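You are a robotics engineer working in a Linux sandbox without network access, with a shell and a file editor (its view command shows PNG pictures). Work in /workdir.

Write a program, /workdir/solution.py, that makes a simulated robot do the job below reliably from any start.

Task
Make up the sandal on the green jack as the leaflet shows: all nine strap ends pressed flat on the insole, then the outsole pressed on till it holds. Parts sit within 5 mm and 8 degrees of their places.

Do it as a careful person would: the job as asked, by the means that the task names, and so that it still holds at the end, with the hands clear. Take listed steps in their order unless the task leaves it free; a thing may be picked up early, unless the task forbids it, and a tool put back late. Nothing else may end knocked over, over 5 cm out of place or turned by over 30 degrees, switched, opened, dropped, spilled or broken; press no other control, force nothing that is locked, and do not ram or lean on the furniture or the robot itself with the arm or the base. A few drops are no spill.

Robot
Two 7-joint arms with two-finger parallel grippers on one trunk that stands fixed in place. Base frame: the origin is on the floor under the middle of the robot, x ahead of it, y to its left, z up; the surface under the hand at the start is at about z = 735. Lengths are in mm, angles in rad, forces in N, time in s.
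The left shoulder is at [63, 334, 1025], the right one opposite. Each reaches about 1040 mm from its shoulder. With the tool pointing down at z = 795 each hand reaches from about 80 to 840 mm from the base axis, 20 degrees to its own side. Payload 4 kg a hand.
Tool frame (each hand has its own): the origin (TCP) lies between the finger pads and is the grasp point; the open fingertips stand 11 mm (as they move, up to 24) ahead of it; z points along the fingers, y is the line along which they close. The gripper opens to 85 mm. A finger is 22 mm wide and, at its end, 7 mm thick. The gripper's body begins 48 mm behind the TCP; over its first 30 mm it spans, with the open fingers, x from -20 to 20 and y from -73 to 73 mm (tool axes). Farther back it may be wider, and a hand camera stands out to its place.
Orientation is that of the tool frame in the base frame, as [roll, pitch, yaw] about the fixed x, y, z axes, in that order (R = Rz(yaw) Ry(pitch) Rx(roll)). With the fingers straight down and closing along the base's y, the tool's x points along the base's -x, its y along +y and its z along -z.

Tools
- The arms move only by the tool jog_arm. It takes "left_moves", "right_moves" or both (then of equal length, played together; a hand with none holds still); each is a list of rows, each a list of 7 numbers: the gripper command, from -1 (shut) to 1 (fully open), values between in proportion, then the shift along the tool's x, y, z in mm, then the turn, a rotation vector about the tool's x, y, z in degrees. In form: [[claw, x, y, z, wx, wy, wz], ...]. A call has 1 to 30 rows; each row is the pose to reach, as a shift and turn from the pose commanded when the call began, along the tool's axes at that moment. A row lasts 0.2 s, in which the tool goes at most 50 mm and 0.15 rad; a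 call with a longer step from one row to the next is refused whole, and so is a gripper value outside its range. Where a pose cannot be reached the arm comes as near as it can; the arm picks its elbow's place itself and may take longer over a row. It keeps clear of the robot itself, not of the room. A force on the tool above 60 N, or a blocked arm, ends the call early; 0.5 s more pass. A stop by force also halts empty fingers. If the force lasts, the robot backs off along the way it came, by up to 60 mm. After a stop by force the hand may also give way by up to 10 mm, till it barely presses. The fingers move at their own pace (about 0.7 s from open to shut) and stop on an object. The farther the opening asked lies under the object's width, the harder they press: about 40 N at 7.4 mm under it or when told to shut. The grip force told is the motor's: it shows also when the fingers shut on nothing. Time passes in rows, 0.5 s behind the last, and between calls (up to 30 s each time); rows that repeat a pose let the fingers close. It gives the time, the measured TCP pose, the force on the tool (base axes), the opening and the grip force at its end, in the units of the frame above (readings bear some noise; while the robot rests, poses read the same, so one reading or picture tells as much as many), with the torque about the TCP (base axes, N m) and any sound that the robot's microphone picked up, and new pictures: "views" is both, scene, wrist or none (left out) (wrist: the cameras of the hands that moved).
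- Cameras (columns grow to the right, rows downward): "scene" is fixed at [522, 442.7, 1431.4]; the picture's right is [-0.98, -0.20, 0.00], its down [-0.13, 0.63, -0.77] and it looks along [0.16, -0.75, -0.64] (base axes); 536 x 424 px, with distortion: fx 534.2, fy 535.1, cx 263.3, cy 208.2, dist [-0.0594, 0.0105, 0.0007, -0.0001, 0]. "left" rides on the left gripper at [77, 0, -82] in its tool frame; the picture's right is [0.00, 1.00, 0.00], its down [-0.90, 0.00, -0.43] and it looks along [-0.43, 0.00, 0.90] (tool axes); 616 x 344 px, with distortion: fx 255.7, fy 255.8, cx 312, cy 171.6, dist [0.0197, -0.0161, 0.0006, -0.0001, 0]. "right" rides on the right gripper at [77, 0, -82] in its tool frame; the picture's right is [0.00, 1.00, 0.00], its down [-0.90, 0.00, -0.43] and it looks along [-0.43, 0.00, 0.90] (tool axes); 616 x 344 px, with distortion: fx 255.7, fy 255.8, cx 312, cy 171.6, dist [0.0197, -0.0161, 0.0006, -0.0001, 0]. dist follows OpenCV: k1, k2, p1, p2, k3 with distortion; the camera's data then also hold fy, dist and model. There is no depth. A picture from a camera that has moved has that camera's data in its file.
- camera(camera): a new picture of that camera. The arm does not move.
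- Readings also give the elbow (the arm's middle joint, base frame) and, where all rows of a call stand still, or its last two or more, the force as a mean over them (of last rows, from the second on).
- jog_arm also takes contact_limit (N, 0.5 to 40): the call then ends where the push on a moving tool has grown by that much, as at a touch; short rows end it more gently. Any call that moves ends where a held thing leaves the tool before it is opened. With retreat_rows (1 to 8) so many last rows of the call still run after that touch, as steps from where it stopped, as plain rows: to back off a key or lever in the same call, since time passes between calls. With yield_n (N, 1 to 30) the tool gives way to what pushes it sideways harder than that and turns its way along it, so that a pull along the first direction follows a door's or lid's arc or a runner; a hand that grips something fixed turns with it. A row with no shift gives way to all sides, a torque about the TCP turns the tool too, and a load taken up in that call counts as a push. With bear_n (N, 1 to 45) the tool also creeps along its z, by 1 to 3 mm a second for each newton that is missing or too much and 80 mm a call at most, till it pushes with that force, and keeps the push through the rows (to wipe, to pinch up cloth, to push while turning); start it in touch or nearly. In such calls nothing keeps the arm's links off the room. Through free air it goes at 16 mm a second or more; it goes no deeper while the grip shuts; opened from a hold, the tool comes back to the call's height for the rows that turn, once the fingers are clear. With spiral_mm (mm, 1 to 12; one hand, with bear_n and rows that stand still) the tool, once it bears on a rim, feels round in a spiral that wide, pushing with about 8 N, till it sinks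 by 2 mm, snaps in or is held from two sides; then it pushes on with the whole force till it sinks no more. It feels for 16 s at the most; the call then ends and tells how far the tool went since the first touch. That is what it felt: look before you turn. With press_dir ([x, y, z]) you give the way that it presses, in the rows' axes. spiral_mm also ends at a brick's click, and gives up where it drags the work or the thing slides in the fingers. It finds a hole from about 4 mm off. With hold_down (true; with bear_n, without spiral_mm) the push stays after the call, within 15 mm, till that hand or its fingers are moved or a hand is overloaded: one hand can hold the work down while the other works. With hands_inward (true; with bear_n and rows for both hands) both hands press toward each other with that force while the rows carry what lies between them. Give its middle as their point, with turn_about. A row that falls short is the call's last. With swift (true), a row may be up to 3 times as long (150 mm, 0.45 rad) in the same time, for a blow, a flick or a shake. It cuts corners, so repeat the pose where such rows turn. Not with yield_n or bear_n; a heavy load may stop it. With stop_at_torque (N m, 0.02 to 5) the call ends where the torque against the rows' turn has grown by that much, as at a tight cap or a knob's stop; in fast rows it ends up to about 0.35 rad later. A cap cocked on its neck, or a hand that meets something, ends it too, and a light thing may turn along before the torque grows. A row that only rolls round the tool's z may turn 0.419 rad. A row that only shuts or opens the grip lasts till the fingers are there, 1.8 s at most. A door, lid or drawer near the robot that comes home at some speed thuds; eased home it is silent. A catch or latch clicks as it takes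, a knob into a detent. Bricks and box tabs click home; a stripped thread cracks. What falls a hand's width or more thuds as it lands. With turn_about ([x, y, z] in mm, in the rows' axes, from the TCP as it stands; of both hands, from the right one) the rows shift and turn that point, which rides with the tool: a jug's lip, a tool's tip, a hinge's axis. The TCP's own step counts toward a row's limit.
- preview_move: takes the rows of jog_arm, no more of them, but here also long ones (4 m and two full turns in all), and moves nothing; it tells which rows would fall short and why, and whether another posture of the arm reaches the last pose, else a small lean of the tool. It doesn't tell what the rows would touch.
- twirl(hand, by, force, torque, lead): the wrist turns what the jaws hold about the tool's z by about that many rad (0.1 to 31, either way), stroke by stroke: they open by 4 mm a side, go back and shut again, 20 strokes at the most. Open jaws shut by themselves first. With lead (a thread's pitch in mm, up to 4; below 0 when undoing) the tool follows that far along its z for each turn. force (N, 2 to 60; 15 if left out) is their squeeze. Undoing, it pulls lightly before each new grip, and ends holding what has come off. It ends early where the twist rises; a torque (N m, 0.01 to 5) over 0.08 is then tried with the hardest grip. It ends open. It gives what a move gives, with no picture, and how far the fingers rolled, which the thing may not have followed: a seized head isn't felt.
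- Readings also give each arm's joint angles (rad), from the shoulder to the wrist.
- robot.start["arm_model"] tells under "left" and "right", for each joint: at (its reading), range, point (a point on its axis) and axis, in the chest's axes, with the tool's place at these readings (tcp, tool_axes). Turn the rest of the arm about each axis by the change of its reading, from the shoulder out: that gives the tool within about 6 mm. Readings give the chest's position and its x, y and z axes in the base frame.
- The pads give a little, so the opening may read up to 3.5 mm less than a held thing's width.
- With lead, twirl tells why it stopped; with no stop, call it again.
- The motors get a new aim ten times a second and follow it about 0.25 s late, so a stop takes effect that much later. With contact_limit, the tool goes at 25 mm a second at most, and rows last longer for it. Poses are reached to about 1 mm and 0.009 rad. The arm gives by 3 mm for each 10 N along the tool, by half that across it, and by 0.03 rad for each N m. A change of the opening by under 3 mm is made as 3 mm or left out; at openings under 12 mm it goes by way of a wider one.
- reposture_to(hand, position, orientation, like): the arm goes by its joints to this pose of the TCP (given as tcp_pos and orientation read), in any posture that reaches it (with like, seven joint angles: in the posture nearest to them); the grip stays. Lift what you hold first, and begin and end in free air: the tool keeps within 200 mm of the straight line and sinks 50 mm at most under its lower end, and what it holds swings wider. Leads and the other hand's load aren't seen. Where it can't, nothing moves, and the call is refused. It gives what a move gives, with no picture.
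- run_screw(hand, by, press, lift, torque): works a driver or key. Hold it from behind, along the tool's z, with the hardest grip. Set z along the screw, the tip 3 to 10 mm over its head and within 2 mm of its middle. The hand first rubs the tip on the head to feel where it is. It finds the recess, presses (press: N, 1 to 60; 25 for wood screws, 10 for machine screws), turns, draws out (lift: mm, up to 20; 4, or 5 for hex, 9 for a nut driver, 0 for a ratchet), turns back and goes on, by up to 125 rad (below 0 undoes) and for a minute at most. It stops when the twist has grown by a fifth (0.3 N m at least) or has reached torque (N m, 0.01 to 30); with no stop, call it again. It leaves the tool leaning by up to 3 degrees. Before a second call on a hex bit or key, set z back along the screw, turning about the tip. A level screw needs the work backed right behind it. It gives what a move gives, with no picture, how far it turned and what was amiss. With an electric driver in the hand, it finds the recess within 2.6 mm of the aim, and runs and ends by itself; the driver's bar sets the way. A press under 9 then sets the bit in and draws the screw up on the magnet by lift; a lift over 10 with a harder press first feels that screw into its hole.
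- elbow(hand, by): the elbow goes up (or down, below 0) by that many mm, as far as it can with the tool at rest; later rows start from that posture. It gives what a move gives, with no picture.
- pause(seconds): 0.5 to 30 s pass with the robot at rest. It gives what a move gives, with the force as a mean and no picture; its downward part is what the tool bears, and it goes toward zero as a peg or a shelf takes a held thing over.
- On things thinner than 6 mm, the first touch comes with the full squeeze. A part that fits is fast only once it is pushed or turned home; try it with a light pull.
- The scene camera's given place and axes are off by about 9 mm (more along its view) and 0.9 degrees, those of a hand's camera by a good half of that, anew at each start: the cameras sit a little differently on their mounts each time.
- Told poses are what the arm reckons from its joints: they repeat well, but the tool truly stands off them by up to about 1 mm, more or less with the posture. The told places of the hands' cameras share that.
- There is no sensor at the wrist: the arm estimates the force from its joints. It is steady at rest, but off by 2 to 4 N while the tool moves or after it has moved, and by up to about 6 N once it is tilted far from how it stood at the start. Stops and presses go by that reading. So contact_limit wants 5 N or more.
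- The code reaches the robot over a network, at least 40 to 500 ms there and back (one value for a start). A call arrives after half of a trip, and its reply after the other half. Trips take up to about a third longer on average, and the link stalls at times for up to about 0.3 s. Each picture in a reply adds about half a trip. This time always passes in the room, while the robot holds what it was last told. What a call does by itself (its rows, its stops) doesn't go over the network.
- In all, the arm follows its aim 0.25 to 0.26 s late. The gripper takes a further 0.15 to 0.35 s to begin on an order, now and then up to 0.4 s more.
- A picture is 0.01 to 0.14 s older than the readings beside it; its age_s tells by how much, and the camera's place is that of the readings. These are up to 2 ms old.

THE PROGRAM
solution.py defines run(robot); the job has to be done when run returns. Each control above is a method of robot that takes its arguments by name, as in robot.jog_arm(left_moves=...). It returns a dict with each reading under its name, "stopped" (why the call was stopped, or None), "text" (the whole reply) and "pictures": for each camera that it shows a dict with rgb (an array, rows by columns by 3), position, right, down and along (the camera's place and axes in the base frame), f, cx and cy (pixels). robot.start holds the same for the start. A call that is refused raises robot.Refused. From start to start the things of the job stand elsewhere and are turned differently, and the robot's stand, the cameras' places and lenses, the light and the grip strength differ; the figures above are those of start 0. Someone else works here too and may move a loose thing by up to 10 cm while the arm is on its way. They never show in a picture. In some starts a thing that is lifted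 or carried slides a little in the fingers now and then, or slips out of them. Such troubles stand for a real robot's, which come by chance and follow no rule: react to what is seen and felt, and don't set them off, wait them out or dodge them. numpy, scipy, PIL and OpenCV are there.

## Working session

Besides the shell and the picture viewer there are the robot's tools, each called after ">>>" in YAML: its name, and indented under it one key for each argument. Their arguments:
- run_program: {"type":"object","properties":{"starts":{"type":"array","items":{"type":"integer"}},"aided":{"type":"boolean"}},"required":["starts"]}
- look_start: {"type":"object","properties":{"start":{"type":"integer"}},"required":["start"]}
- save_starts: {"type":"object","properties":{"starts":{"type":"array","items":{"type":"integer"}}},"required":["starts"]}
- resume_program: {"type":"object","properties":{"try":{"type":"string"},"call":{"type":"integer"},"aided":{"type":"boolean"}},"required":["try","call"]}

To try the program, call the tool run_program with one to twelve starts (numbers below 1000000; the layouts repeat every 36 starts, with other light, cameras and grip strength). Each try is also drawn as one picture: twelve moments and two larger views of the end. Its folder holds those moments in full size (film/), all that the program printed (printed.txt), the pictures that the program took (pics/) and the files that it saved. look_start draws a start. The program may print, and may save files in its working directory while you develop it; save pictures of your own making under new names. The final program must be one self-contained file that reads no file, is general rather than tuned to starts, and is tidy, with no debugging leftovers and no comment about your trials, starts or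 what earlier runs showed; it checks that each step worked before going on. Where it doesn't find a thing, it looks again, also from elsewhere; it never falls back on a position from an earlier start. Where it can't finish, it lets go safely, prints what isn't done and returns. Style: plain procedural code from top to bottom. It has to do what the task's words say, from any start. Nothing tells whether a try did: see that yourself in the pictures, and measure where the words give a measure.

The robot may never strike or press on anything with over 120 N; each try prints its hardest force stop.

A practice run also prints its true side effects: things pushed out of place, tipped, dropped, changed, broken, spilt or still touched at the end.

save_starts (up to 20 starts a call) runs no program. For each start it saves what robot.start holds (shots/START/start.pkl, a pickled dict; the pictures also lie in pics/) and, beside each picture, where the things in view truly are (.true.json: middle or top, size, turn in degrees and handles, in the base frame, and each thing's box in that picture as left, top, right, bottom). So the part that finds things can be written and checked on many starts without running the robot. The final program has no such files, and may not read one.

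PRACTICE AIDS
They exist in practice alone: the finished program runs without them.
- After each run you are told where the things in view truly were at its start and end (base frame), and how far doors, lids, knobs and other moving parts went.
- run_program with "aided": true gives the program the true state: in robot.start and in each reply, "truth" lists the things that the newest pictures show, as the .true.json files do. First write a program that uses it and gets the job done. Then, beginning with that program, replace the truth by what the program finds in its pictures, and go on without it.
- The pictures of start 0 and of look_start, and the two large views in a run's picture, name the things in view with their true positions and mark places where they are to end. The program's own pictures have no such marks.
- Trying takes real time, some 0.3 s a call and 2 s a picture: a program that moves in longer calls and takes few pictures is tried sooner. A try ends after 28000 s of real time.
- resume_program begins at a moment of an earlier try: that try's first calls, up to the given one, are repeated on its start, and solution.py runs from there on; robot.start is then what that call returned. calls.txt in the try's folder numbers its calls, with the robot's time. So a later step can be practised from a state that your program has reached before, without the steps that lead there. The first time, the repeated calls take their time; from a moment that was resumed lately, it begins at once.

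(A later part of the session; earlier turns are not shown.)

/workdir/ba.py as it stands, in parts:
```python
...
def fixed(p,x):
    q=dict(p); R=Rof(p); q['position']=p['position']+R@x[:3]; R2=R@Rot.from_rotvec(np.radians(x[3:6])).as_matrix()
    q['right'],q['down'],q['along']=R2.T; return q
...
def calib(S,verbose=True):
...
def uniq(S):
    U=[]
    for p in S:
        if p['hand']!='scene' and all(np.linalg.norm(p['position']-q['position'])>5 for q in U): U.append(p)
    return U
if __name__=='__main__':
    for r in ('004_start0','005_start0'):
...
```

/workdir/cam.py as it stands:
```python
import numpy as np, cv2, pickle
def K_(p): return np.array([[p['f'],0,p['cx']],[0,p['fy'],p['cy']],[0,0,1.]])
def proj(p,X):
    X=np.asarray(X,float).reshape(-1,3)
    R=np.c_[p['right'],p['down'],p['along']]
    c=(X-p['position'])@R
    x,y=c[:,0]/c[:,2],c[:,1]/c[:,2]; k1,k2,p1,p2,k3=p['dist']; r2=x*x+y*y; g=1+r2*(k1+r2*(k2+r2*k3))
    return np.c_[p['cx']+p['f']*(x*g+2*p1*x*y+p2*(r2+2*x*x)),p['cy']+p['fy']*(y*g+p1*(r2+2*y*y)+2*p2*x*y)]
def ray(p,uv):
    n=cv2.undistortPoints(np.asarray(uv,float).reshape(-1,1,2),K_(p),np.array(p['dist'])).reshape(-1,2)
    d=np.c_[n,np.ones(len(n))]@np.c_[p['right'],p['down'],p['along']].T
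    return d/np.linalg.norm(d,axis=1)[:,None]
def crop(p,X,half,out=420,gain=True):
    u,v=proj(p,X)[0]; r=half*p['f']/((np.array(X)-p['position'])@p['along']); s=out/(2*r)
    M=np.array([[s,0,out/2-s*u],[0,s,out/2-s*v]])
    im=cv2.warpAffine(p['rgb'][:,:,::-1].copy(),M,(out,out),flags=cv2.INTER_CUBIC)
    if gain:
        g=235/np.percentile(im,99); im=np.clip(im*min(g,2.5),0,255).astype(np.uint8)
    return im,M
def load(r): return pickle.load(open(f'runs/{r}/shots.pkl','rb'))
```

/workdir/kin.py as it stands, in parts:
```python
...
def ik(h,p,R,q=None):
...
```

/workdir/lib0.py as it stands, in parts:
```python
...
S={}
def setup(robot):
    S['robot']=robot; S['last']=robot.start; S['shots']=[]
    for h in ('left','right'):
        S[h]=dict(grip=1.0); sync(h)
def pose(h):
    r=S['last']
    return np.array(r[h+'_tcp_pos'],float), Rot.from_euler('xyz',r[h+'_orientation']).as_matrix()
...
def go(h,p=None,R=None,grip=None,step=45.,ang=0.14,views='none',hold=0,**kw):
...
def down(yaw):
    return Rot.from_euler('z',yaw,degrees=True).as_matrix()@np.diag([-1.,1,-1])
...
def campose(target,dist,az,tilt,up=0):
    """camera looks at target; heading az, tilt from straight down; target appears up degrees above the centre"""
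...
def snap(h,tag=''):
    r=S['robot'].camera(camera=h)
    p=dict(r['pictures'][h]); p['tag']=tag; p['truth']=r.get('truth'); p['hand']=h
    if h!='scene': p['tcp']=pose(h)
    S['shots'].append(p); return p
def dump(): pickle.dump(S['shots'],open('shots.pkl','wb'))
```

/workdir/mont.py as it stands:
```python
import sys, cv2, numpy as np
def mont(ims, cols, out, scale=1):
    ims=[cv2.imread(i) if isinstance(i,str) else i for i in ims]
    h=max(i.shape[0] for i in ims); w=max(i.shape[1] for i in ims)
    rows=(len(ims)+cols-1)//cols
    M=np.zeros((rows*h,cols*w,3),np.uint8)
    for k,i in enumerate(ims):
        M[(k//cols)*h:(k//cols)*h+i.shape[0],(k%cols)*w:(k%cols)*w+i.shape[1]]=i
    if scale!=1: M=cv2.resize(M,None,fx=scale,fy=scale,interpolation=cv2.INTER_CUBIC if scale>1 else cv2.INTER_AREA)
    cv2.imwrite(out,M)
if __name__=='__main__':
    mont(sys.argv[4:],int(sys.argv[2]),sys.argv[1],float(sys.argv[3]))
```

View /workdir/v/a.png

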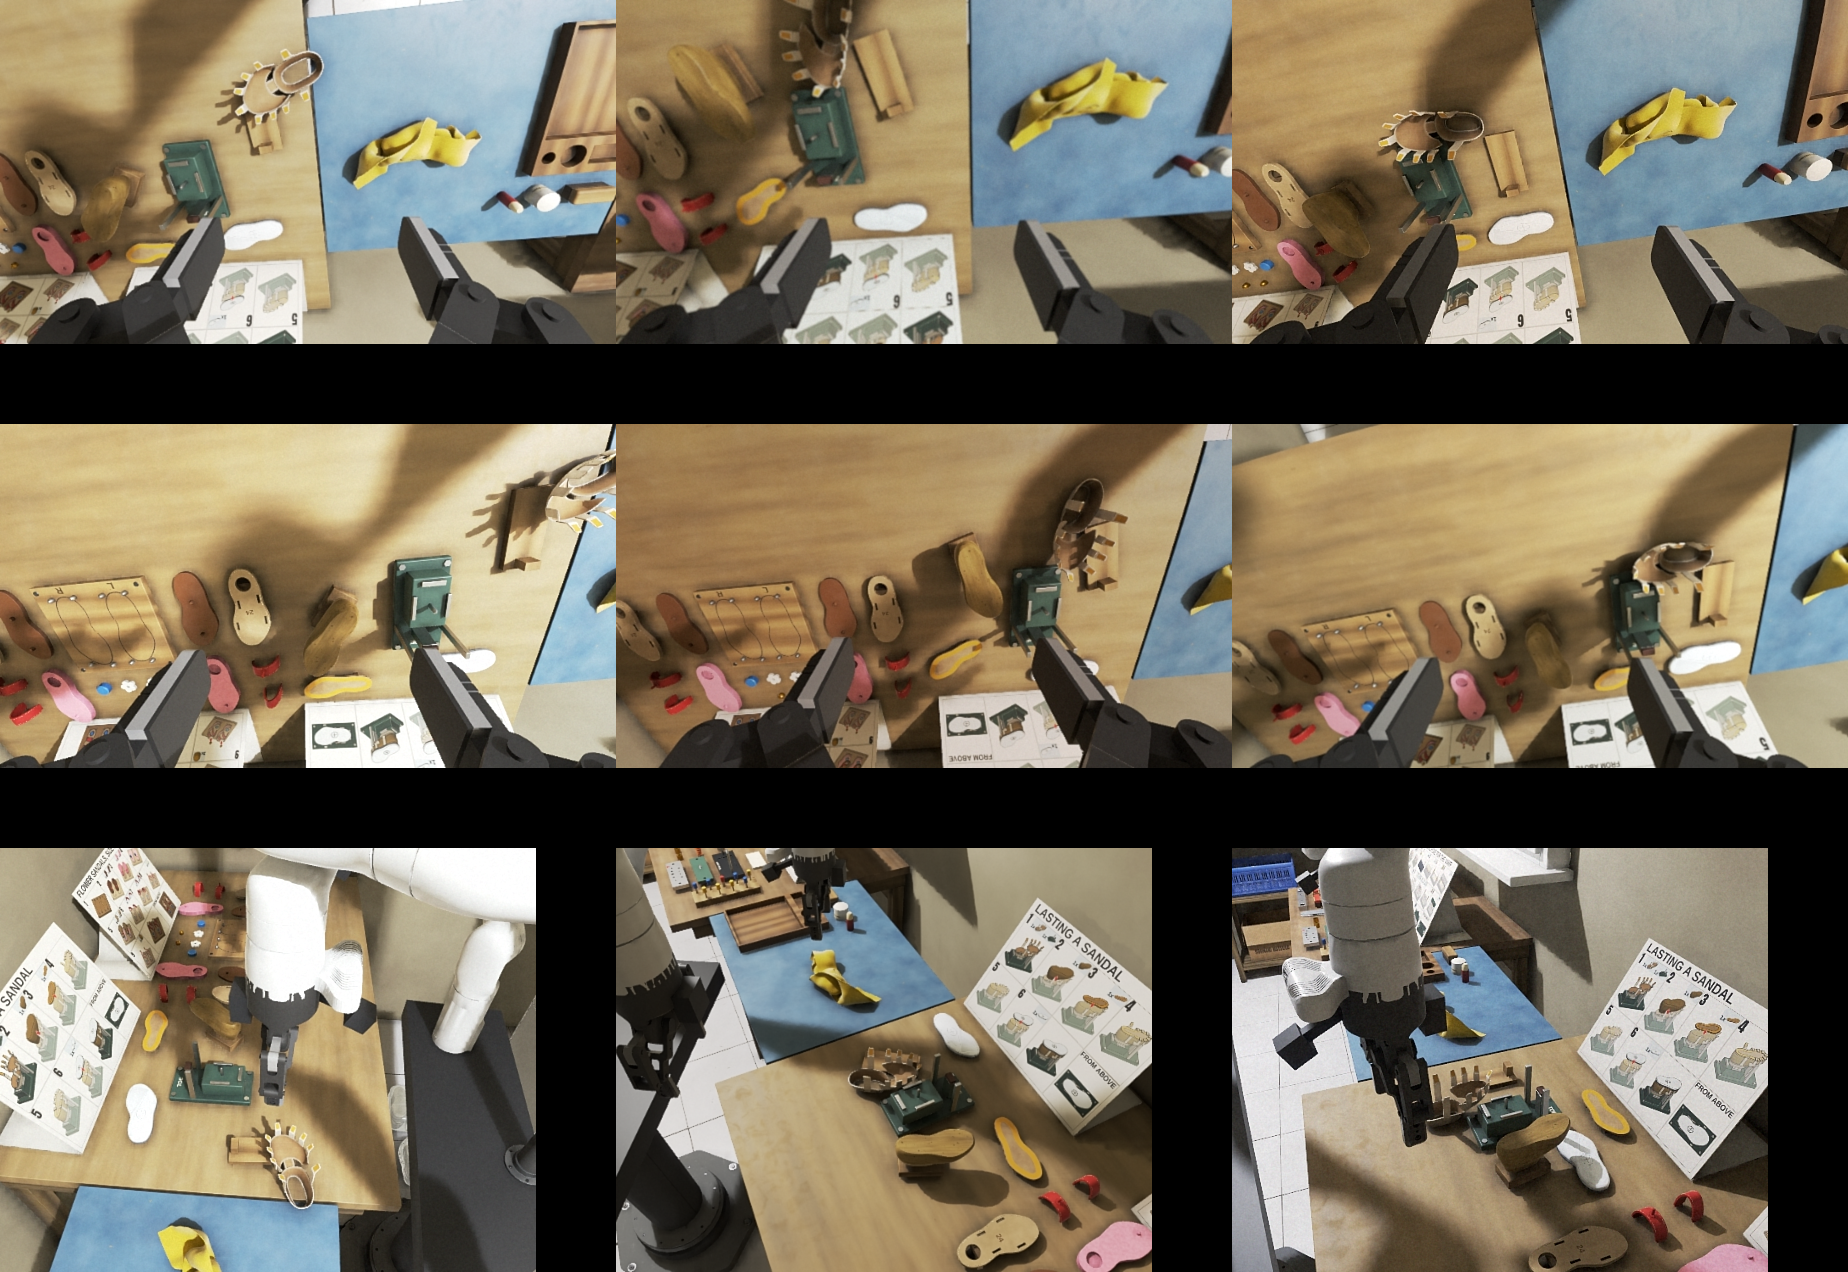

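```bash
cd /workdir; cat >> kin.py <<'E'
def travel(h,p,R,q=None):
    if q is None:
        q,e=ik(h,p,R); q=q[0]
        if e[0]>1 or abs(q[6])>3.02: return None
    t=S['last']['time']
    try: r=S['robot'].reposture_to(hand=h,position=[float(x) for x in p],orientation=[float(x) for x in Rot.from_matrix(R).as_euler('xyz')],like=[float(x) for x in q])
    except S['robot'].Refused as ex:
        print('refused',ex); return None
    S['last']=r; pm,Rm=pose(h)
    print('travel %.1fs'%(r['time']-t),r['stopped'],(pm-p).round(1),np.degrees(Rot.from_matrix(Rm.T@R).magnitude()).round(2),(np.array(r[h+'_joint angles'])-q).round(2))
    S[h]['p'],S[h]['R']=np.array(p,float),R
    return r
def setup2(robot):
    setup(robot); S['arm']=robot.start['arm_model']; S['chest']=np.array(robot.start['chest position'])
def orbit(h,T,views,tag,zmin=850):
    for az,t,d,up in views:
        p,R=campose(T,d,az,t,up=up)
        if p[2]<zmin: print('low',p); continue
        if travel(h,p,R) is None: print('skip',az,t); continue
        snap(h,tag)
def tru(n,r=None):
    return [t for t in (r or S['robot'].start)['truth'] if t['name']==n][0]
E
cat > e3.py <<'E'
def run(robot):
    setup2(robot)
    U=np.array([405,97,778.])
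    travel('right',np.array([450,-480,1050.]),down(10))
    h='left'
    orbit(h,U,[(az,t,d,14) for az in range(0,330,36) for t,d in ([(68,175),(40,150)] if az%72 else [(40,150),(68,175)])],'upper',835)
    orbit(h,U,[(az,5,170,10) for az in (295,205,115,25)],'upper')
    J=np.array([585,-75,775.])
    orbit(h,J,[(-10,0,240,8),(0,30,240,8),(0,60,260,8),(50,45,240,8),(90,20,240,8),(180,5,240,8),(250,45,240,8),(280,60,240,8),(310,45,240,8)],'jack')
    travel(h,np.array([450,400,1050.]),down(10))
    h='right'
    orbit(h,J,[(20,0,240,8),(20,30,240,8),(30,60,260,8),(60,45,240,8),(100,60,240,8),(130,45,240,8),(200,5,240,8),(290,20,240,8),(340,45,240,8)],'jack')
    L=np.array([638,-256,790.])
    orbit(h,L,[(330,0,200,10),(330,50,200,10),(270,30,200,10),(240,0,200,10),(150,0,200,10),(120,45,200,10),(90,65,220,10),(60,0,200,10),(60,45,200,10),(60,75,250,14),(20,72,250,14)],'last')
    orbit(h,np.array([794,-232,750.]),[(20,15,200,10),(20,50,240,10),(60,40,220,10),(90,20,200,10)],'insole')
    orbit(h,np.array([747,3,750.]),[(35,15,200,10),(35,50,240,10),(70,40,220,10),(107,20,200,10)],'outsole')
    travel(h,np.array([450,-300,1000.]),down(20))
    for g in (1,.5,0,-.5,-1):
        r=go(h,grip=g,hold=5); snap(h,'grip%s %s'%(g,r['right_finger_gap']))
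    dump()
E
cat lib0.py kin.py e3.py > solution.py
```

```text
(no output)
```

>>> run_program:
  starts: [29]

```text
start 29: the program ran to its end; ended at 190 s after 100 calls; force stops 0; side effects: none; picture: runs/006_start29/film.png
truly, at the start (base frame, mm): moulded upper middle [405.0, 97.0, 769.0], turned -65.0 degrees; drilled last middle [638.0, -256.0, 786.0], turned -30.0 degrees; cemented insole middle [794.0, -232.0, 749.0], turned -83.0 degrees; filled outsole middle [747.0, 3.0, 742.0], turned -73.0 degrees; ninth strap end middle [424.0, 135.0, 811.0], turned to 125.0 degrees (shut 0.0, open 125.0); first strap end middle [444.0, 105.0, 810.0], turned to 125.0 degrees (shut 0.0, open 125.0); second strap end middle [454.0, 84.0, 810.0], turned to 125.0 degrees (shut 0.0, open 125.0); eighth strap end middle [366.0, 108.0, 811.0], turned to 125.0 degrees (shut 0.0, open 125.0); third strap end middle [461.0, 59.0, 810.0], turned to 125.0 degrees (shut 0.0, open 125.0); seventh strap end middle [381.0, 67.0, 810.0], turned to 125.0 degrees (shut 0.0, open 125.0); sixth strap end middle [395.0, 47.0, 810.0], turned to 125.0 degrees (shut 0.0, open 125.0); fifth strap end middle [417.0, 33.0, 810.0], turned to 125.0 degrees (shut 0.0, open 125.0); fourth strap end middle [447.0, 32.0, 810.0], turned to 125.0 degrees (shut 0.0, open 125.0); peg block middle [617.0, -245.0, 753.0], turned -30.0 degrees; left footbed middle [609.0, -394.0, 750.0], turned 5.0 degrees; rib rest middle [608.0, -394.0, 741.0], turned 5.0 degrees
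truly, at the end (base frame, mm): moulded upper middle [405.0, 97.0, 769.0], turned -65.0 degrees; drilled last middle [638.0, -256.0, 786.0], turned -30.0 degrees; cemented insole middle [794.0, -232.0, 749.0], turned -83.0 degrees; filled outsole middle [747.0, 3.0, 742.0], turned -73.0 degrees; fourth strap end middle [447.0, 32.0, 810.0], turned to 125.0 degrees (shut 0.0, open 125.0); third strap end middle [461.0, 59.0, 810.0], turned to 125.0 degrees (shut 0.0, open 125.0); fifth strap end middle [417.0, 33.0, 810.0], turned to 125.0 degrees (shut 0.0, open 125.0); second strap end middle [454.0, 84.0, 810.0], turned to 125.0 degrees (shut 0.0, open 125.0); first strap end middle [444.0, 105.0, 810.0], turned to 125.0 degrees (shut 0.0, open 125.0); sixth strap end middle [395.0, 47.0, 810.0], turned to 125.0 degrees (shut 0.0, open 125.0); toe rest middle [478.0, 51.0, 753.0], turned 8.0 degrees; seventh strap end middle [381.0, 67.0, 810.0], turned to 125.0 degrees (shut 0.0, open 125.0); ninth strap end middle [424.0, 135.0, 811.0], turned to 125.0 degrees (shut 0.0, open 125.0); eighth strap end middle [366.0, 108.0, 811.0], turned to 125.0 degrees (shut 0.0, open 125.0); peg block middle [617.0, -245.0, 753.0], turned -30.0 degrees; left footbed middle [609.0, -394.0, 750.0], turned 5.0 degrees
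truly, parts that move: ninth strap end turns from 0 (shut) to 125 (open) degrees: 125 at the start, 125 to 125 on the way, 125 at the end; first strap end turns from 0 (shut) to 125 (open) degrees: 125 at the start, 125 to 125 on the way, 125 at the end; second strap end turns from 0 (shut) to 125 (open) degrees: 125 at the start, 125 to 125 on the way, 125 at the end; eighth strap end turns from 0 (shut) to 125 (open) degrees: 125 at the start, 125 to 125 on the way, 125 at the end; third strap end turns from 0 (shut) to 125 (open) degrees: 125 at the start, 125 to 125 on the way, 125 at the end; seventh strap end turns from 0 (shut) to 125 (open) degrees: 125 at the start, 125 to 125 on the way, 125 at the end; sixth strap end turns from 0 (shut) to 125 (open) degrees: 125 at the start, 125 to 125 on the way, 125 at the end; fifth strap end turns from 0 (shut) to 125 (open) degrees: 125 at the start, 125 to 125 on the way, 125 at the end
 None [-0.2  0.2 -0.2] 0.07 [ 0.03 -0.    0.04  0.   -0.03  0.    0.03]
skip -10 0
travel 2.5s None [-0.1 -0.3 -0.6] 0.2 [-0.01  0.   -0.02 -0.    0.02  0.   -0.01]
travel 4.1s None [ 0.  -0.1  0.2] 0.17 [-0.01 -0.   -0.02 -0.    0.01  0.01 -0.  ]
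travel 4.1s None [ 0.4  0.7 -0.2] 0.29 [ 0.   -0.01  0.02  0.01 -0.01 -0.01 -0.  ]
travel 2.2s None [-0.2  0.2 -0. ] 0.15 [ 0.    0.    0.01 -0.   -0.01  0.    0.  ]
travel 5.9s None [-0.6 -0.3  0.1] 0.21 [ 0.   -0.    0.01 -0.   -0.01  0.    0.01]
travel 2.8s None [-0.   0.1  0.4] 0.36 [ 0.01 -0.    0.02  0.   -0.02  0.    0.01]
travel 2.8s None [0.2 0.3 0.3] 0.26 [ 0.   -0.    0.01 -0.   -0.01  0.    0.01]
travel 5.0s None [ 0.5 -0.3 -0.2] 0.06 [ 0.03 -0.    0.05 -0.   -0.06  0.01  0.05]
skip 20 0
refused it found no way there; nothing moved
skip 20 30
skip 30 60
travel 3.5s None [-0.3  0.2  0.2] 0.21 [ 0.01 -0.    0.01  0.   -0.   -0.    0.  ]
travel 3.4s None [-0.  -0.4  0.2] 0.11 [-0. -0.  0. -0.  0. -0. -0.]
travel 2.3s None [-0.2  0.3 -0.5] 0.21 [-0.01 -0.   -0.02  0.01  0.01 -0.01 -0.01]
refused it found no way there; nothing moved
skip 200 5
refused it found no way there; nothing moved
skip 290 20
refused it found no way there; nothing moved
skip 340 45
travel 11.9s None [0.1 0.5 0.1] 0.12 [-0.02  0.   -0.07 -0.01  0.06  0.   -0.02]
travel 4.7s None [0.2 0.1 0.3] 0.19 [-0.01 -0.   -0.01  0.    0.01 -0.   -0.  ]
travel 3.2s None [-0.5  0.  -0.6] 0.3 [ 0.    0.   -0.    0.    0.01 -0.   -0.  ]
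travel 2.3s None [ 0.  -0.6  0.1] 0.22 [-0.02  0.   -0.03 -0.    0.03 -0.   -0.03]
travel 7.4s None [0.  0.5 0. ] 0.25 [ 0.02  0.    0.04 -0.   -0.03  0.    0.03]
travel 3.7s None [ 0.2 -0.   0.7] 0.19 [-0.01  0.   -0.01 -0.    0.01 -0.   -0.  ]
travel 1.9s None [ 0.6 -0.5  0.1] 0.16 [-0.    0.   -0.01 -0.01  0.01 -0.   -0.01]
travel 5.0s None [ 0.6  0.3 -0.1] 0.27 [-0.   -0.   -0.01  0.    0.01 -0.01 -0.  ]
travel 3.4s None [0.  0.5 0.1] 0.27 [-0.03  0.01 -0.05 -0.01  0.03 -0.01 -0.02]
travel 3.8s None [ 0.1 -0.4  0. ] 0.19 [-0.01 -0.   -0.01 -0.    0.01 -0.01 -0.01]
skip 20 72
skip 20 15
travel 6.7s None [ 0.1  0.1 -0.3] 0.27 [ 0.   -0.    0.01 -0.   -0.04  0.    0.04]
travel 3.4s None [ 0.1 -0.2  0.1] 0.19 [-0.  0. -0. -0.  0.  0.  0.]
skip 90 20
skip 35 15
travel 3.3s None [-0.2  0.4  0.4] 0.21 [ 0.02 -0.    0.03  0.   -0.06  0.    0.05]
travel 3.2s None [ 0.2  0.  -0.4] 0.25 [-0.01  0.   -0.02 -0.    0.02 -0.   -0.  ]
skip 107 20
travel 3.3s None [-0.7 -0.3 -0.1] 0.25 [ 0.01 -0.    0.02  0.   -0.01 -0.    0.01]
```

```bash
cd /workdir; grep -v "^travel" runs/006_start29/printed.txt | head; cat > t.py <<'E'
from ba import *
S=load('006_start29')
print([(i,p['hand'][0],p['tag']) for i,p in enumerate(S)])
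for h in ('left','right'):
    U=uniq([p for p in S if p['hand']==h]); print(len(U)); x=calib(U); calib(U[::2]); calib(U[1::2])
E
time python3 t.py
```

```text
skip 0 68
skip 108 68
skip 144 68
skip 180 68
skip 288 68
skip 324 68
skip 324 40
skip -10 0
skip 20 0
refused it found no way there; nothing moved
[(0, 'l', 'upper'), (1, 'l', 'upper'), (2, 'l', 'upper'), (3, 'l', 'upper'), (4, 'l', 'upper'), (5, 'l', 'upper'), (6, 'l', 'upper'), (7, 'l', 'upper'), (8, 'l', 'upper'), (9, 'l', 'upper'), (10, 'l', 'upper'), (11, 'l', 'upper'), (12, 'l', 'upper'), (13, 'l', 'upper'), (14, 'l', 'upper'), (15, 'l', 'upper'), (16, 'l', 'upper'), (17, 'l', 'jack'), (18, 'l', 'jack'), (19, 'l', 'jack'), (20, 'l', 'jack'), (21, 'l', 'jack'), (22, 'l', 'jack'), (23, 'l', 'jack'), (24, 'l', 'jack'), (25, 'r', 'jack'), (26, 'r', 'jack'), (27, 'r', 'jack'), (28, 'r', 'last'), (29, 'r', 'last'), (30, 'r', 'last'), (31, 'r', 'last'), (32, 'r', 'last'), (33, 'r', 'last'), (34, 'r', 'last'), (35, 'r', 'last'), (36, 'r', 'last'), (37, 'r', 'last'), (38, 'r', 'insole'), (39, 'r', 'insole'), (40, 'r', 'outsole'), (41, 'r', 'outsole'), (42, 'r', 'grip1 85.2'), (43, 'r', 'grip0.5 63.9'), (44, 'r', 'grip0 42.0'), (45, 'r', 'grip-0.5 21.3'), (46, 'r', 'grip-1 0.0')]
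25
6913 1015 rms 0.58 x [ 0.915 -0.391 -7.363 -0.565 -0.156  0.26 ] sd [0.062 0.12  0.11  0.022 0.016 0.015]
1884 117 rms 0.78 x [  8.866 -15.056 -20.254  -5.897  -2.686   2.159] sd [0.063 0.178 0.255 0.051 0.032 0.043]
1390 184 rms 0.62 x [ 1.364 -0.511 -7.141 -0.492 -0.264  0.286] sd [0.111 0.301 0.366 0.043 0.026 0.031]
15
4661 1470 rms 0.64 x [ 2.642  1.034  7.43  -0.245 -0.417  0.654] sd [0.082 0.166 0.136 0.02  0.02  0.014]
1343 457 rms 0.52 x [ 2.356  2.544  6.242 -0.217 -0.21   0.533] sd [0.136 1.039 0.633 0.041 0.036 0.023]
880 236 rms 0.55 x [ 0.572 -0.354  5.23  -0.283 -0.35   0.28 ] sd [0.07  0.182 0.186 0.041 0.032 0.038]
real	1m31.837s
user	1m28.781s
sys	0m2.746s
```

```bash
cd /workdir; python3 -c "
from ba import *; from mont import mont
S=load('006_start29')
X={'left':[0.9,-0.4,-7.3,-.565,-.156,.26],'right':[2.6,1,7.4,-.245,-.417,.654]}
S=[fixed(p,np.array(X[p['hand']])) for p in S]
ims=[]
for i in (17,21,20,26,23,19):
    im=crop(S[i],[610,-85,780],110,600)[0]; im=(255*(im/255.)**.65).astype(np.uint8); cv2.putText(im,str(i),(5,25),0,.8,(0,0,255),2); ims.append(im)
mont(ims,3,'v/a.png')"
```

```text
(no output)
```

View /workdir/v/a.png

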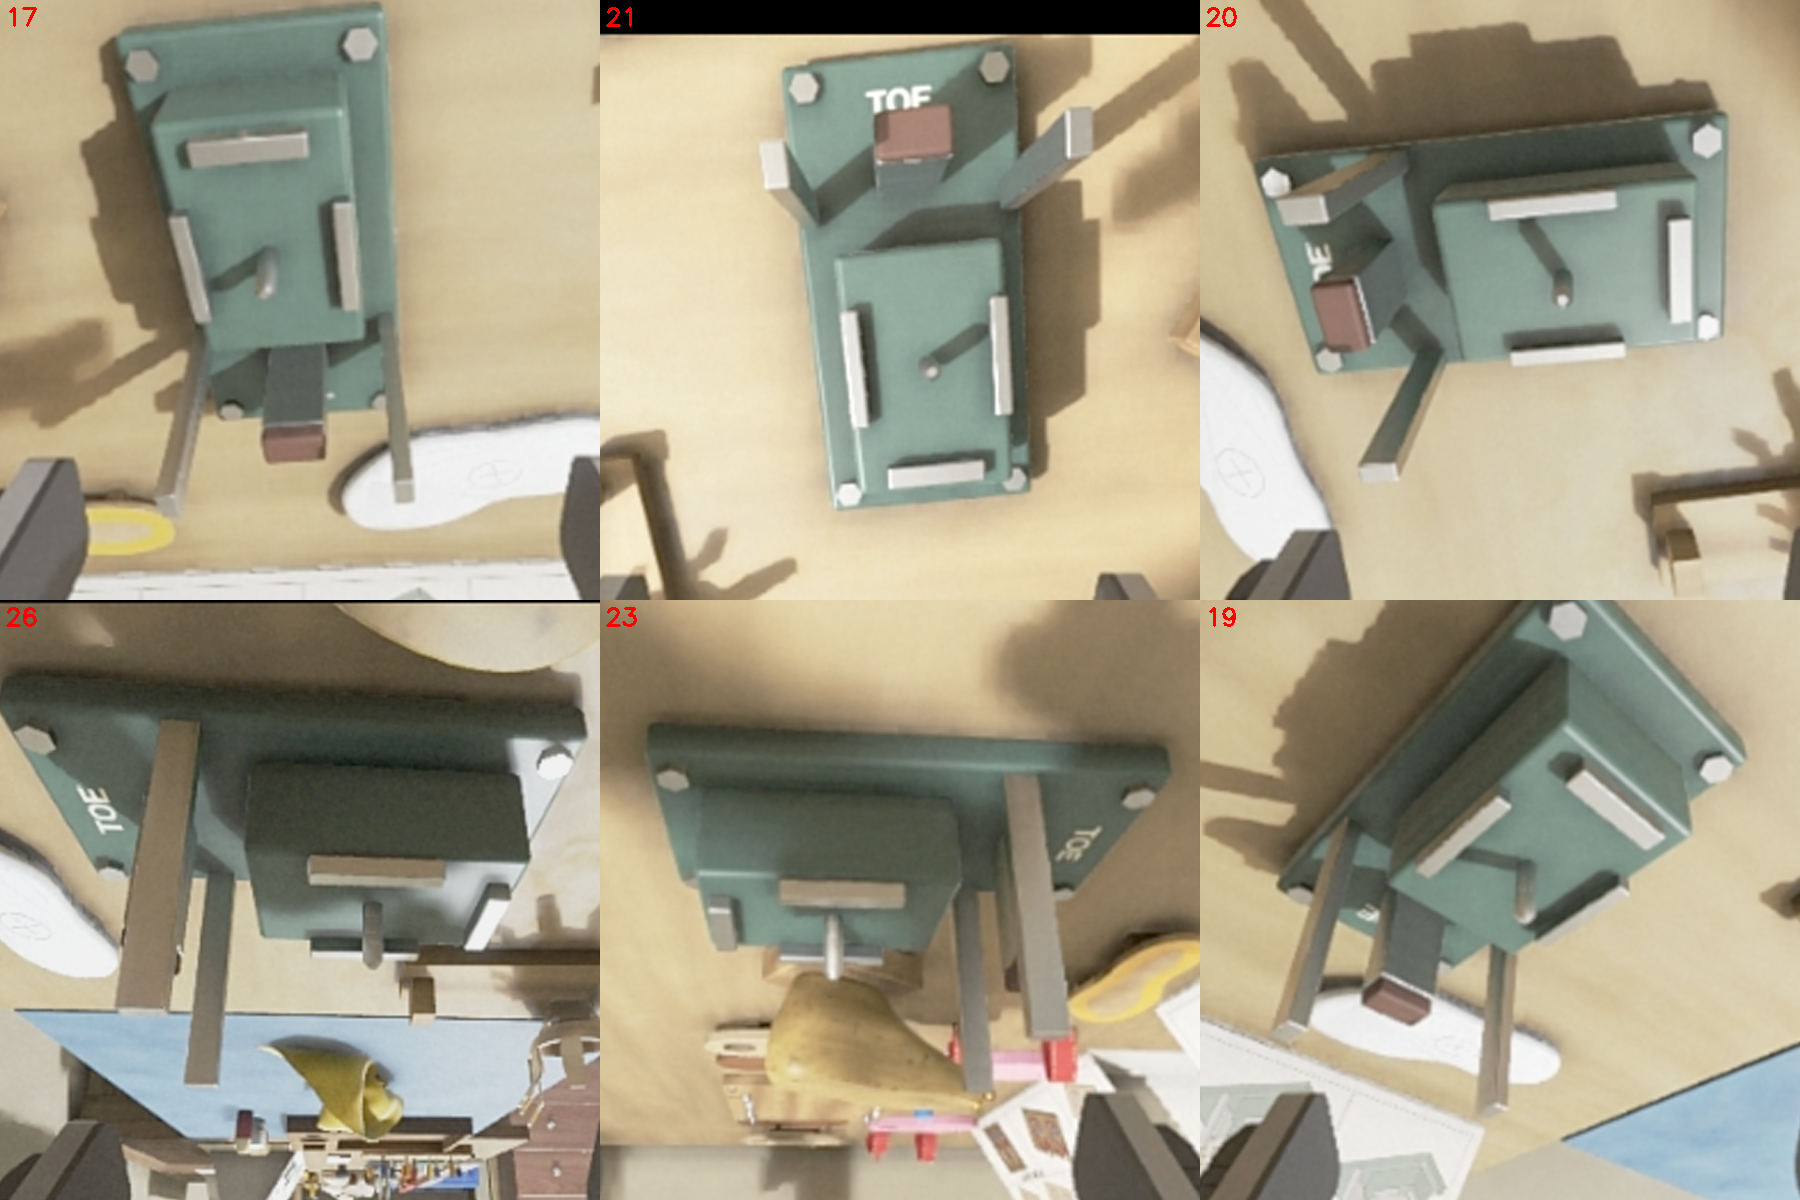

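```bash
cd /workdir; cat >> ba.py <<'E'
def tri(obs):
    A=np.zeros((3,3));b=np.zeros(3);L=[]
    for p,uv in obs:
        d=ray(p,uv)[0]; N=np.eye(3)-np.outer(d,d); A+=N; b+=N@p['position']; L.append((N,p['position']))
    X=np.linalg.solve(A,b); return X,max(np.linalg.norm(N@(X-c)) for N,c in L)
def uncrop(M,uv): return (np.array(uv,float)-M[:,2])/M[0,0]
E
cat > t.py <<'E'
from ba import *
S=load('006_start29')
X={'left':[0.9,-0.4,-7.3,-.565,-.156,.26],'right':[2.6,1,7.4,-.245,-.417,.654]}
S=[fixed(p,np.array(X[p['hand']])) for p in S]
M={i:crop(S[i],[610,-85,780],110,600)[1] for i in (17,21,20,26,23,19)}
D=dict(bhm=[(142,66),(416,479),(507,140)],bhp=[(360,44),(249,494),(508,326)],btm=[(231,410),(394,67),(76,182)],btp=[(379,400),(204,87),(128,360)],
pin=[(266,290),(331,371),(363,299)],postm=[(169,505),(479,130),(104,211)],postp=[(404,491),(173,162),(179,472)],pad=[(295,448),(313,133),(137,316)],
fh=[(248,151),(337,477),(481,270)],fm=[(189,270),(403,355),(352,209)],fp=[(347,256),(251,369),(368,354)],
khm=[(152,122),(411,487),(493,177)],khp=[(349,100),(262,497),(497,343)],ktp=[(362,341),(236,255),(262,362)],ktm=[(205,352),(400,238),(234,200)])
P={k:tri([(S[i],uncrop(M[i],uv)) for i,uv in zip((17,21,20),v)]) for k,v in D.items()}
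c=np.mean([P[k][0] for k in ('bhm','bhp','btm','btp')],0); c[2]=735
d=P['btm'][0]+P['btp'][0]-P['bhm'][0]-P['bhp'][0]; yaw=np.arctan2(d[1],d[0]); R=Rot.from_euler('z',yaw).as_matrix()
print(c,np.degrees(yaw))
for k,(x,e) in P.items(): print(k,(R.T@(x-c)).round(1),round(e,1))
E
python3 t.py
```

```text
[611.471 -92.905 735.   ] 5.00527775547123
bhm [-80.5 -36.1  18.1] 0.6
bhp [-81.   36.1  18.1] 0.8
btm [ 81.2 -35.9  15.1] 0.2
btp [80.3 35.9 17.3] 1.4
pin [-24.9   0.8  72. ] 0.1
postm [ 36.4 -39.  105.1] 0.4
postp [ 36.3  40.1 105.2] 0.4
pad [48.8  0.6 71.5] 0.8
fh [-65.2   0.1  57.1] 0.7
fm [-23.8 -25.7  56.5] 1.2
fp [-23.6  27.5  54.2] 0.7
khm [-72.7 -28.4  48.6] 2.1
khp [-73.1  30.5  47. ] 1.4
ktp [16.5 29.3 49.8] 0.3
ktm [ 16.2 -29.4  49.7] 1.1
```

```bash
cd /workdir; cat > fit.py <<'E'
from ba import *
from scipy.ndimage import map_coordinates
from mont import mont
def seg(a,b,n):
    a,b=np.array(a,float),np.array(b,float); t=(np.arange(n)+.5)/n
    return np.c_[a+np.outer(t,b-a),np.tile((b-a)/np.linalg.norm(b-a),(n,1))]
def curve(P,closed=False):
    P=np.array(P,float); T=(np.roll(P,-1,0)-np.roll(P,1,0)) if closed else np.gradient(P,axis=0)
    return np.c_[P,T/np.linalg.norm(T,axis=1)[:,None]]
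def boxe(x0,x1,y0,y1,z0,z1,n=(8,8,8),bottom=True):
    E=[]
    for z in ((z0,z1) if bottom else (z1,)):
        for y in (y0,y1): E.append(seg((x0,y,z),(x1,y,z),n[0]))
        for x in (x0,x1): E.append(seg((x,y0,z),(x,y1,z),n[1]))
    for x in (x0,x1):
        for y in (y0,y1): E.append(seg((x,y,z0),(x,y,z1),n[2]))
    return np.vstack(E)
def boxs(x0,x1,y0,y1,z0,z1):
    return np.stack(np.meshgrid(*[np.arange(a+.7,b-.5,.9) for a,b in ((x0,x1),(y0,y1),(z0,z1))]),-1).reshape(-1,3)
def grid(P):
    lo=P.min(0)-2; I=np.round(P-lo).astype(int); G=np.zeros(I.max(0)+3,bool); G[tuple(I.T)]=True; return G,lo
def visible(G,P,c,start=2.5):
    G,lo=G; d=c-P; d/=np.linalg.norm(d,axis=1)[:,None]
    I=np.round(P[:,None]+d[:,None]*np.arange(start,150,.9)[:,None]-lo).astype(int)
    I=np.clip(I,0,np.array(G.shape)-1)
    return ~G[I[...,0],I[...,1],I[...,2]].any(1)
def prep(p):
    if 'im' not in p: p['im']=cv2.GaussianBlur(np.sqrt(p['rgb'].astype(np.float32)+4)*12,(0,0),.6)
    return p['im']
def search(p,uv,n,r,minc=1.5):
    im=prep(p); s=np.arange(-r-1,r+1.01,.5); t=n[:,::-1]*[1,-1]
    prof=0
    for k in (-1.2,0,1.2):
        Q=(uv[:,None]+n[:,None]*s[:,None]+k*t[:,None]).astype(np.float32)
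        prof=prof+cv2.remap(im,Q[...,0],Q[...,1],cv2.INTER_CUBIC,borderMode=cv2.BORDER_REPLICATE)/3
    g=np.linalg.norm(prof[:,2:]-prof[:,:-2],axis=2); s=s[1:-1]
    a,b,c=g[:,:-2],g[:,1:-1],g[:,2:]; s=s[1:-1]
    sc=np.where((b>=a)&(b>c),np.minimum(b,25)*np.exp(-.5*(s/(.7*r))**2),0); k=sc.argmax(1); i=np.arange(len(k))
    off=s[k]+.25*(a[i,k]-c[i,k])/np.minimum(a[i,k]-2*b[i,k]+c[i,k],-1e-6)
    w=np.where(sc[i,k]>0,np.clip((b[i,k]-minc)/8,0,1),0)
    return np.where(w>0,off,0),w
def place(E,R,t): return np.c_[E[:,:3]@R.T+t,E[:,3:6]@R.T]
def pose6(x): return Rot.from_euler('xyz',x[3:6],degrees=True).as_matrix(),np.array(x[:3])
def fingermask(uv): return (uv[:,1]>205)&(abs(uv[:,0]-312)>75)|(uv[:,1]>335)|(uv[:,1]<3)|(abs(uv[:,0]-308)>304)
def match(p,W,vis,r,mask=True):
    uv=proj(p,W[:,:3]); t=proj(p,W[:,:3]+W[:,3:6])-uv; L=np.linalg.norm(t,axis=1); n=t[:,::-1]*[1,-1]/L[:,None]
    dep=(W[:,:3]-p['position'])@p['along']
    ok=vis&(dep>20)&(L*dep/p['f']>.25)
    ok&=~fingermask(uv) if mask else (abs(uv[:,0]-308)<304)&(abs(uv[:,1]-172)<168)
    I=np.nonzero(ok)[0]
    if not len(I): return I,uv[I],n[I],np.zeros(0)
    off,w=search(p,uv[I],n[I],r)
    return I,uv[I]+off[:,None]*n[I],n[I],w
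def overlay(p,W,vis,C,half,out=600,gam=.7,lab=''):
    im,M=crop(p,C,half,out); im=(255*(im/255.)**gam).astype(np.uint8)
    for u in proj(p,W[vis,:3])*M[0,0]+M[:,2]:
        if np.all(abs(u)<5000): cv2.circle(im,(int(u[0]*16),int(u[1]*16)),14,(255,0,255),-1,cv2.LINE_AA,4)
    cv2.putText(im,str(lab),(5,25),0,.8,(0,0,255),2)
    return im
class Par:
    def __init__(s,**k): s.d={a:np.array(b,float) for a,b in k.items()}
    def vec(s,keys): return np.concatenate([s.d[k].ravel() for k in keys])
    def put(s,keys,x):
        d=dict(s.d); i=0
        for k in keys: n=d[k].size; d[k]=x[i:i+n].reshape(d[k].shape); i+=n
        return d
def solve(par,keys,scene,radii,prior=None,w0=0.05):
    """scene(d,vis) -> list of (view, W, vis or None, mask)"""
    x0=par.vec(keys)
    for r in radii:
        Ms=[match(p,W,v,r,m) for p,W,v,m in scene(par.d,True)]
        def res(x):
            d=par.put(keys,x)
            R=[np.sqrt(w)*((proj(p,W[I,:3])-q)*n).sum(1) for (p,W,_,_),(I,q,n,w) in zip(scene(d,False),Ms) if len(I)]
            e=np.concatenate(R); c=max(.5,r/4); e=np.sign(e)*c*np.sqrt(np.log1p((e/c)**2))
            return np.r_[e,w0*(x-x0),prior(d) if prior else []]
        o=least_squares(res,par.vec(keys),max_nfev=4,diff_step=None,x_scale=1.); par.d=par.put(keys,o.x)
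        print('r',r,'n',len(o.fun),'rms',o.fun.std().round(3),flush=True)
    return o
E
cat > mjack.py <<'E'
from fit import *
S=load('006_start29')
V=[S[i] for i in list(range(17,28))+[33,34,36,40,41,0,9,10]]
def boxes(d):
    a=d['plate']; b=d['block']; f=d['fence']; h=d['heel']; p=d['post']; t=d['toe']
    return [(-a[0],a[0],-a[1],a[1],0,a[2]),(b[0],b[1],-b[2],b[2],a[2],b[3]),(f[0],f[1],f[2],f[3],b[3],f[6]),(f[0],f[1],f[4],f[5],b[3],f[6]),
      (h[0],h[1],h[2],h[3],b[3],f[6]),(p[0],p[1],p[2],p[3],a[2],p[6]),(p[0],p[1],p[4],p[5],a[2],p[6]),(t[0],t[1],t[2],t[3],a[2],t[4])]
NN=[(30,16,2),(16,10,5),(8,1,1),(8,1,1),(1,7,1),(2,1,16),(2,1,16),(3,5,10)]
def edges(d):
    E=[boxe(*b,n=n) for b,n in zip(boxes(d),NN)]
    a=np.arange(12)*np.pi/6; b=d['bolt']
    for sx in (-1,1):
        for sy in (-1,1): E.append(curve(np.c_[sx*b[0]+b[3]*np.cos(a),sy*b[1]+b[3]*np.sin(a),b[2]+0*a],True))
    return np.vstack(E)
par=Par(pose=[611.5,-92.9,5],z=[735],left=[0.9,-0.4,-7.3,-.565,-.156,.26],right=[2.6,1,7.4,-.245,-.417,.654],plate=[89,44,14],block=[-73,16.5,30,49],fence=[-44,-4,-29,-23,24.5,30.5,56],heel=[-68,-62,-15,15],post=[31,42,-42,-36,37,43,105],toe=[42,56,-12,13,71],bolt=[81,36,17,5.5])
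def scene(d,vis):
    R,t=pose6([*d['pose'][:2],d['z'][0],0,0,d['pose'][2]]); E=edges(d); W=place(E,R,t); out=[]
    if vis: G=grid(np.vstack([boxs(*b) for b in boxes(d)]))
    for p in V:
        p=fixed(p,d[p['hand']]); out.append((p,W,visible(G,E[:,:3],R.T@(p['position']-t)) if vis else None,True))
    return out
if __name__=='__main__':
    for p in V: prep(p)
    solve(par,[k for k in par.d if k!='z'],scene,[4,3,2.5,2,2,1.5])
    for k,v in par.d.items(): print(k,v.round(2))
    pickle.dump(par.d,open('jack.pkl','wb'))
    sc=scene(par.d,True)
    mont([overlay(*sc[i][:3],[610,-90,780],105,520) for i in (0,4,3,9,6,2)],3,'v/a.png')
E
time python3 mjack.py
```

```text
r 4 n 6854 rms 0.756
r 3 n 6753 rms 0.561
r 2.5 n 6833 rms 0.488
r 2 n 6901 rms 0.417
r 2 n 6866 rms 0.413
r 1.5 n 6849 rms 0.386
pose [611.18 -92.56   5.07]
z [735.]
left [ 1.   -0.83 -6.59 -0.67 -0.16  0.34]
right [ 1.13 -0.51  9.66 -0.44 -0.45  0.61]
plate [88.5  43.52 14.07]
block [-71.91  16.43  28.29  49.79]
fence [-44.36  -2.89 -28.7  -22.97  23.55  29.26  56.66]
heel [-68.53 -60.97 -17.57  18.03]
post [ 30.41  41.87 -42.88 -36.41  36.18  42.5  105.49]
toe [ 41.34  54.73 -11.43  11.72  73.14]
bolt [80.22 35.88 17.87  4.98]
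real	0m29.437s
user	0m19.326s
sys	0m0.491s
```

View /workdir/v/a.png

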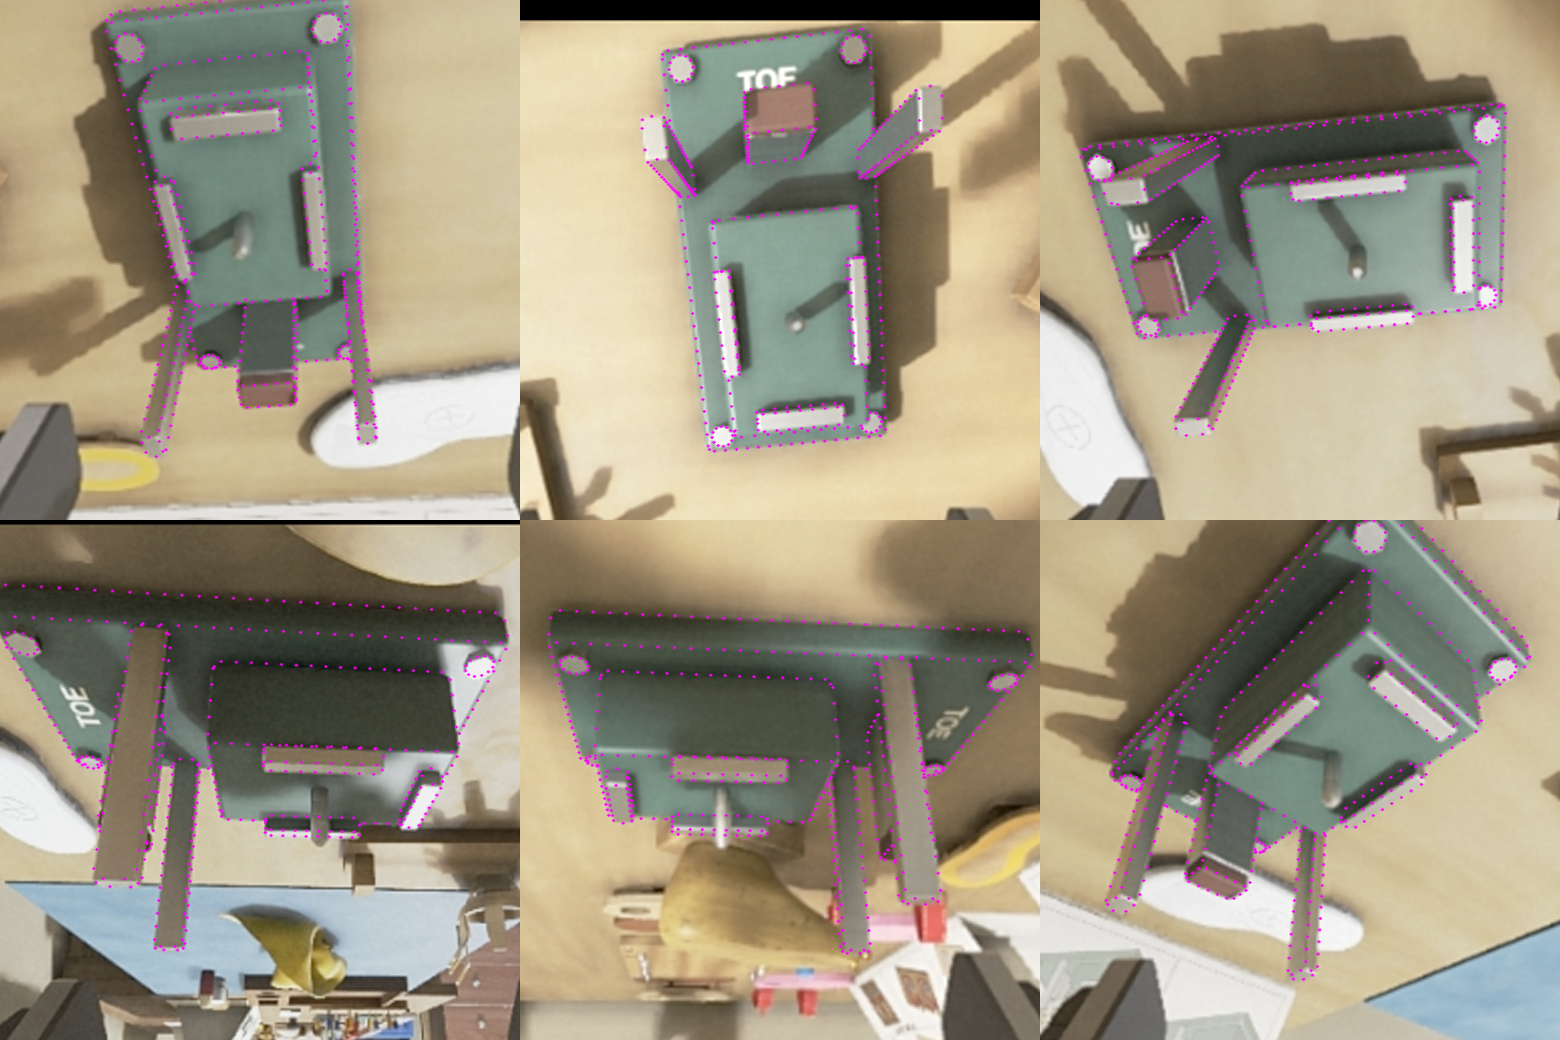

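```bash
cd /workdir; cat > t.py <<'E'
from fit import *
S=load('006_start29'); J=pickle.load(open('jack.pkl','rb'))
S=[fixed(p,J[p['hand']]) for p in S]
R,t=pose6([405,97,769.5,0,0,-65])
for i in range(17): print(i,(R.T@(S[i]['position']-t)).round())
ims=[]
for i in (13,14,1,7,9,3):
    im=crop(S[i],[405,97,780],88,600)[0]; im=(255*(im/255.)**.8).astype(np.uint8); cv2.putText(im,str(i),(5,25),0,.8,(0,0,255),2); ims.append(im)
mont(ims,3,'v/a.png')
E
python3 t.py
```

```text
0 [-44. -92. 125.]
1 [  31. -165.   74.]
2 [  19. -100.  126.]
3 [ 74. -70. 126.]
4 [ 123. -115.   74.]
5 [101. -13. 126.]
6 [ 89.  49. 126.]
7 [ 44.  92. 127.]
8 [-19. 100. 126.]
9 [-31. 165.  75.]
10 [-122.  116.   74.]
11 [-74.  70. 127.]
12 [-101.   13.  126.]
13 [-17.   1. 183.]
14 [  1.  17. 183.]
15 [ 18.  -1. 183.]
16 [ -1. -17. 183.]
```

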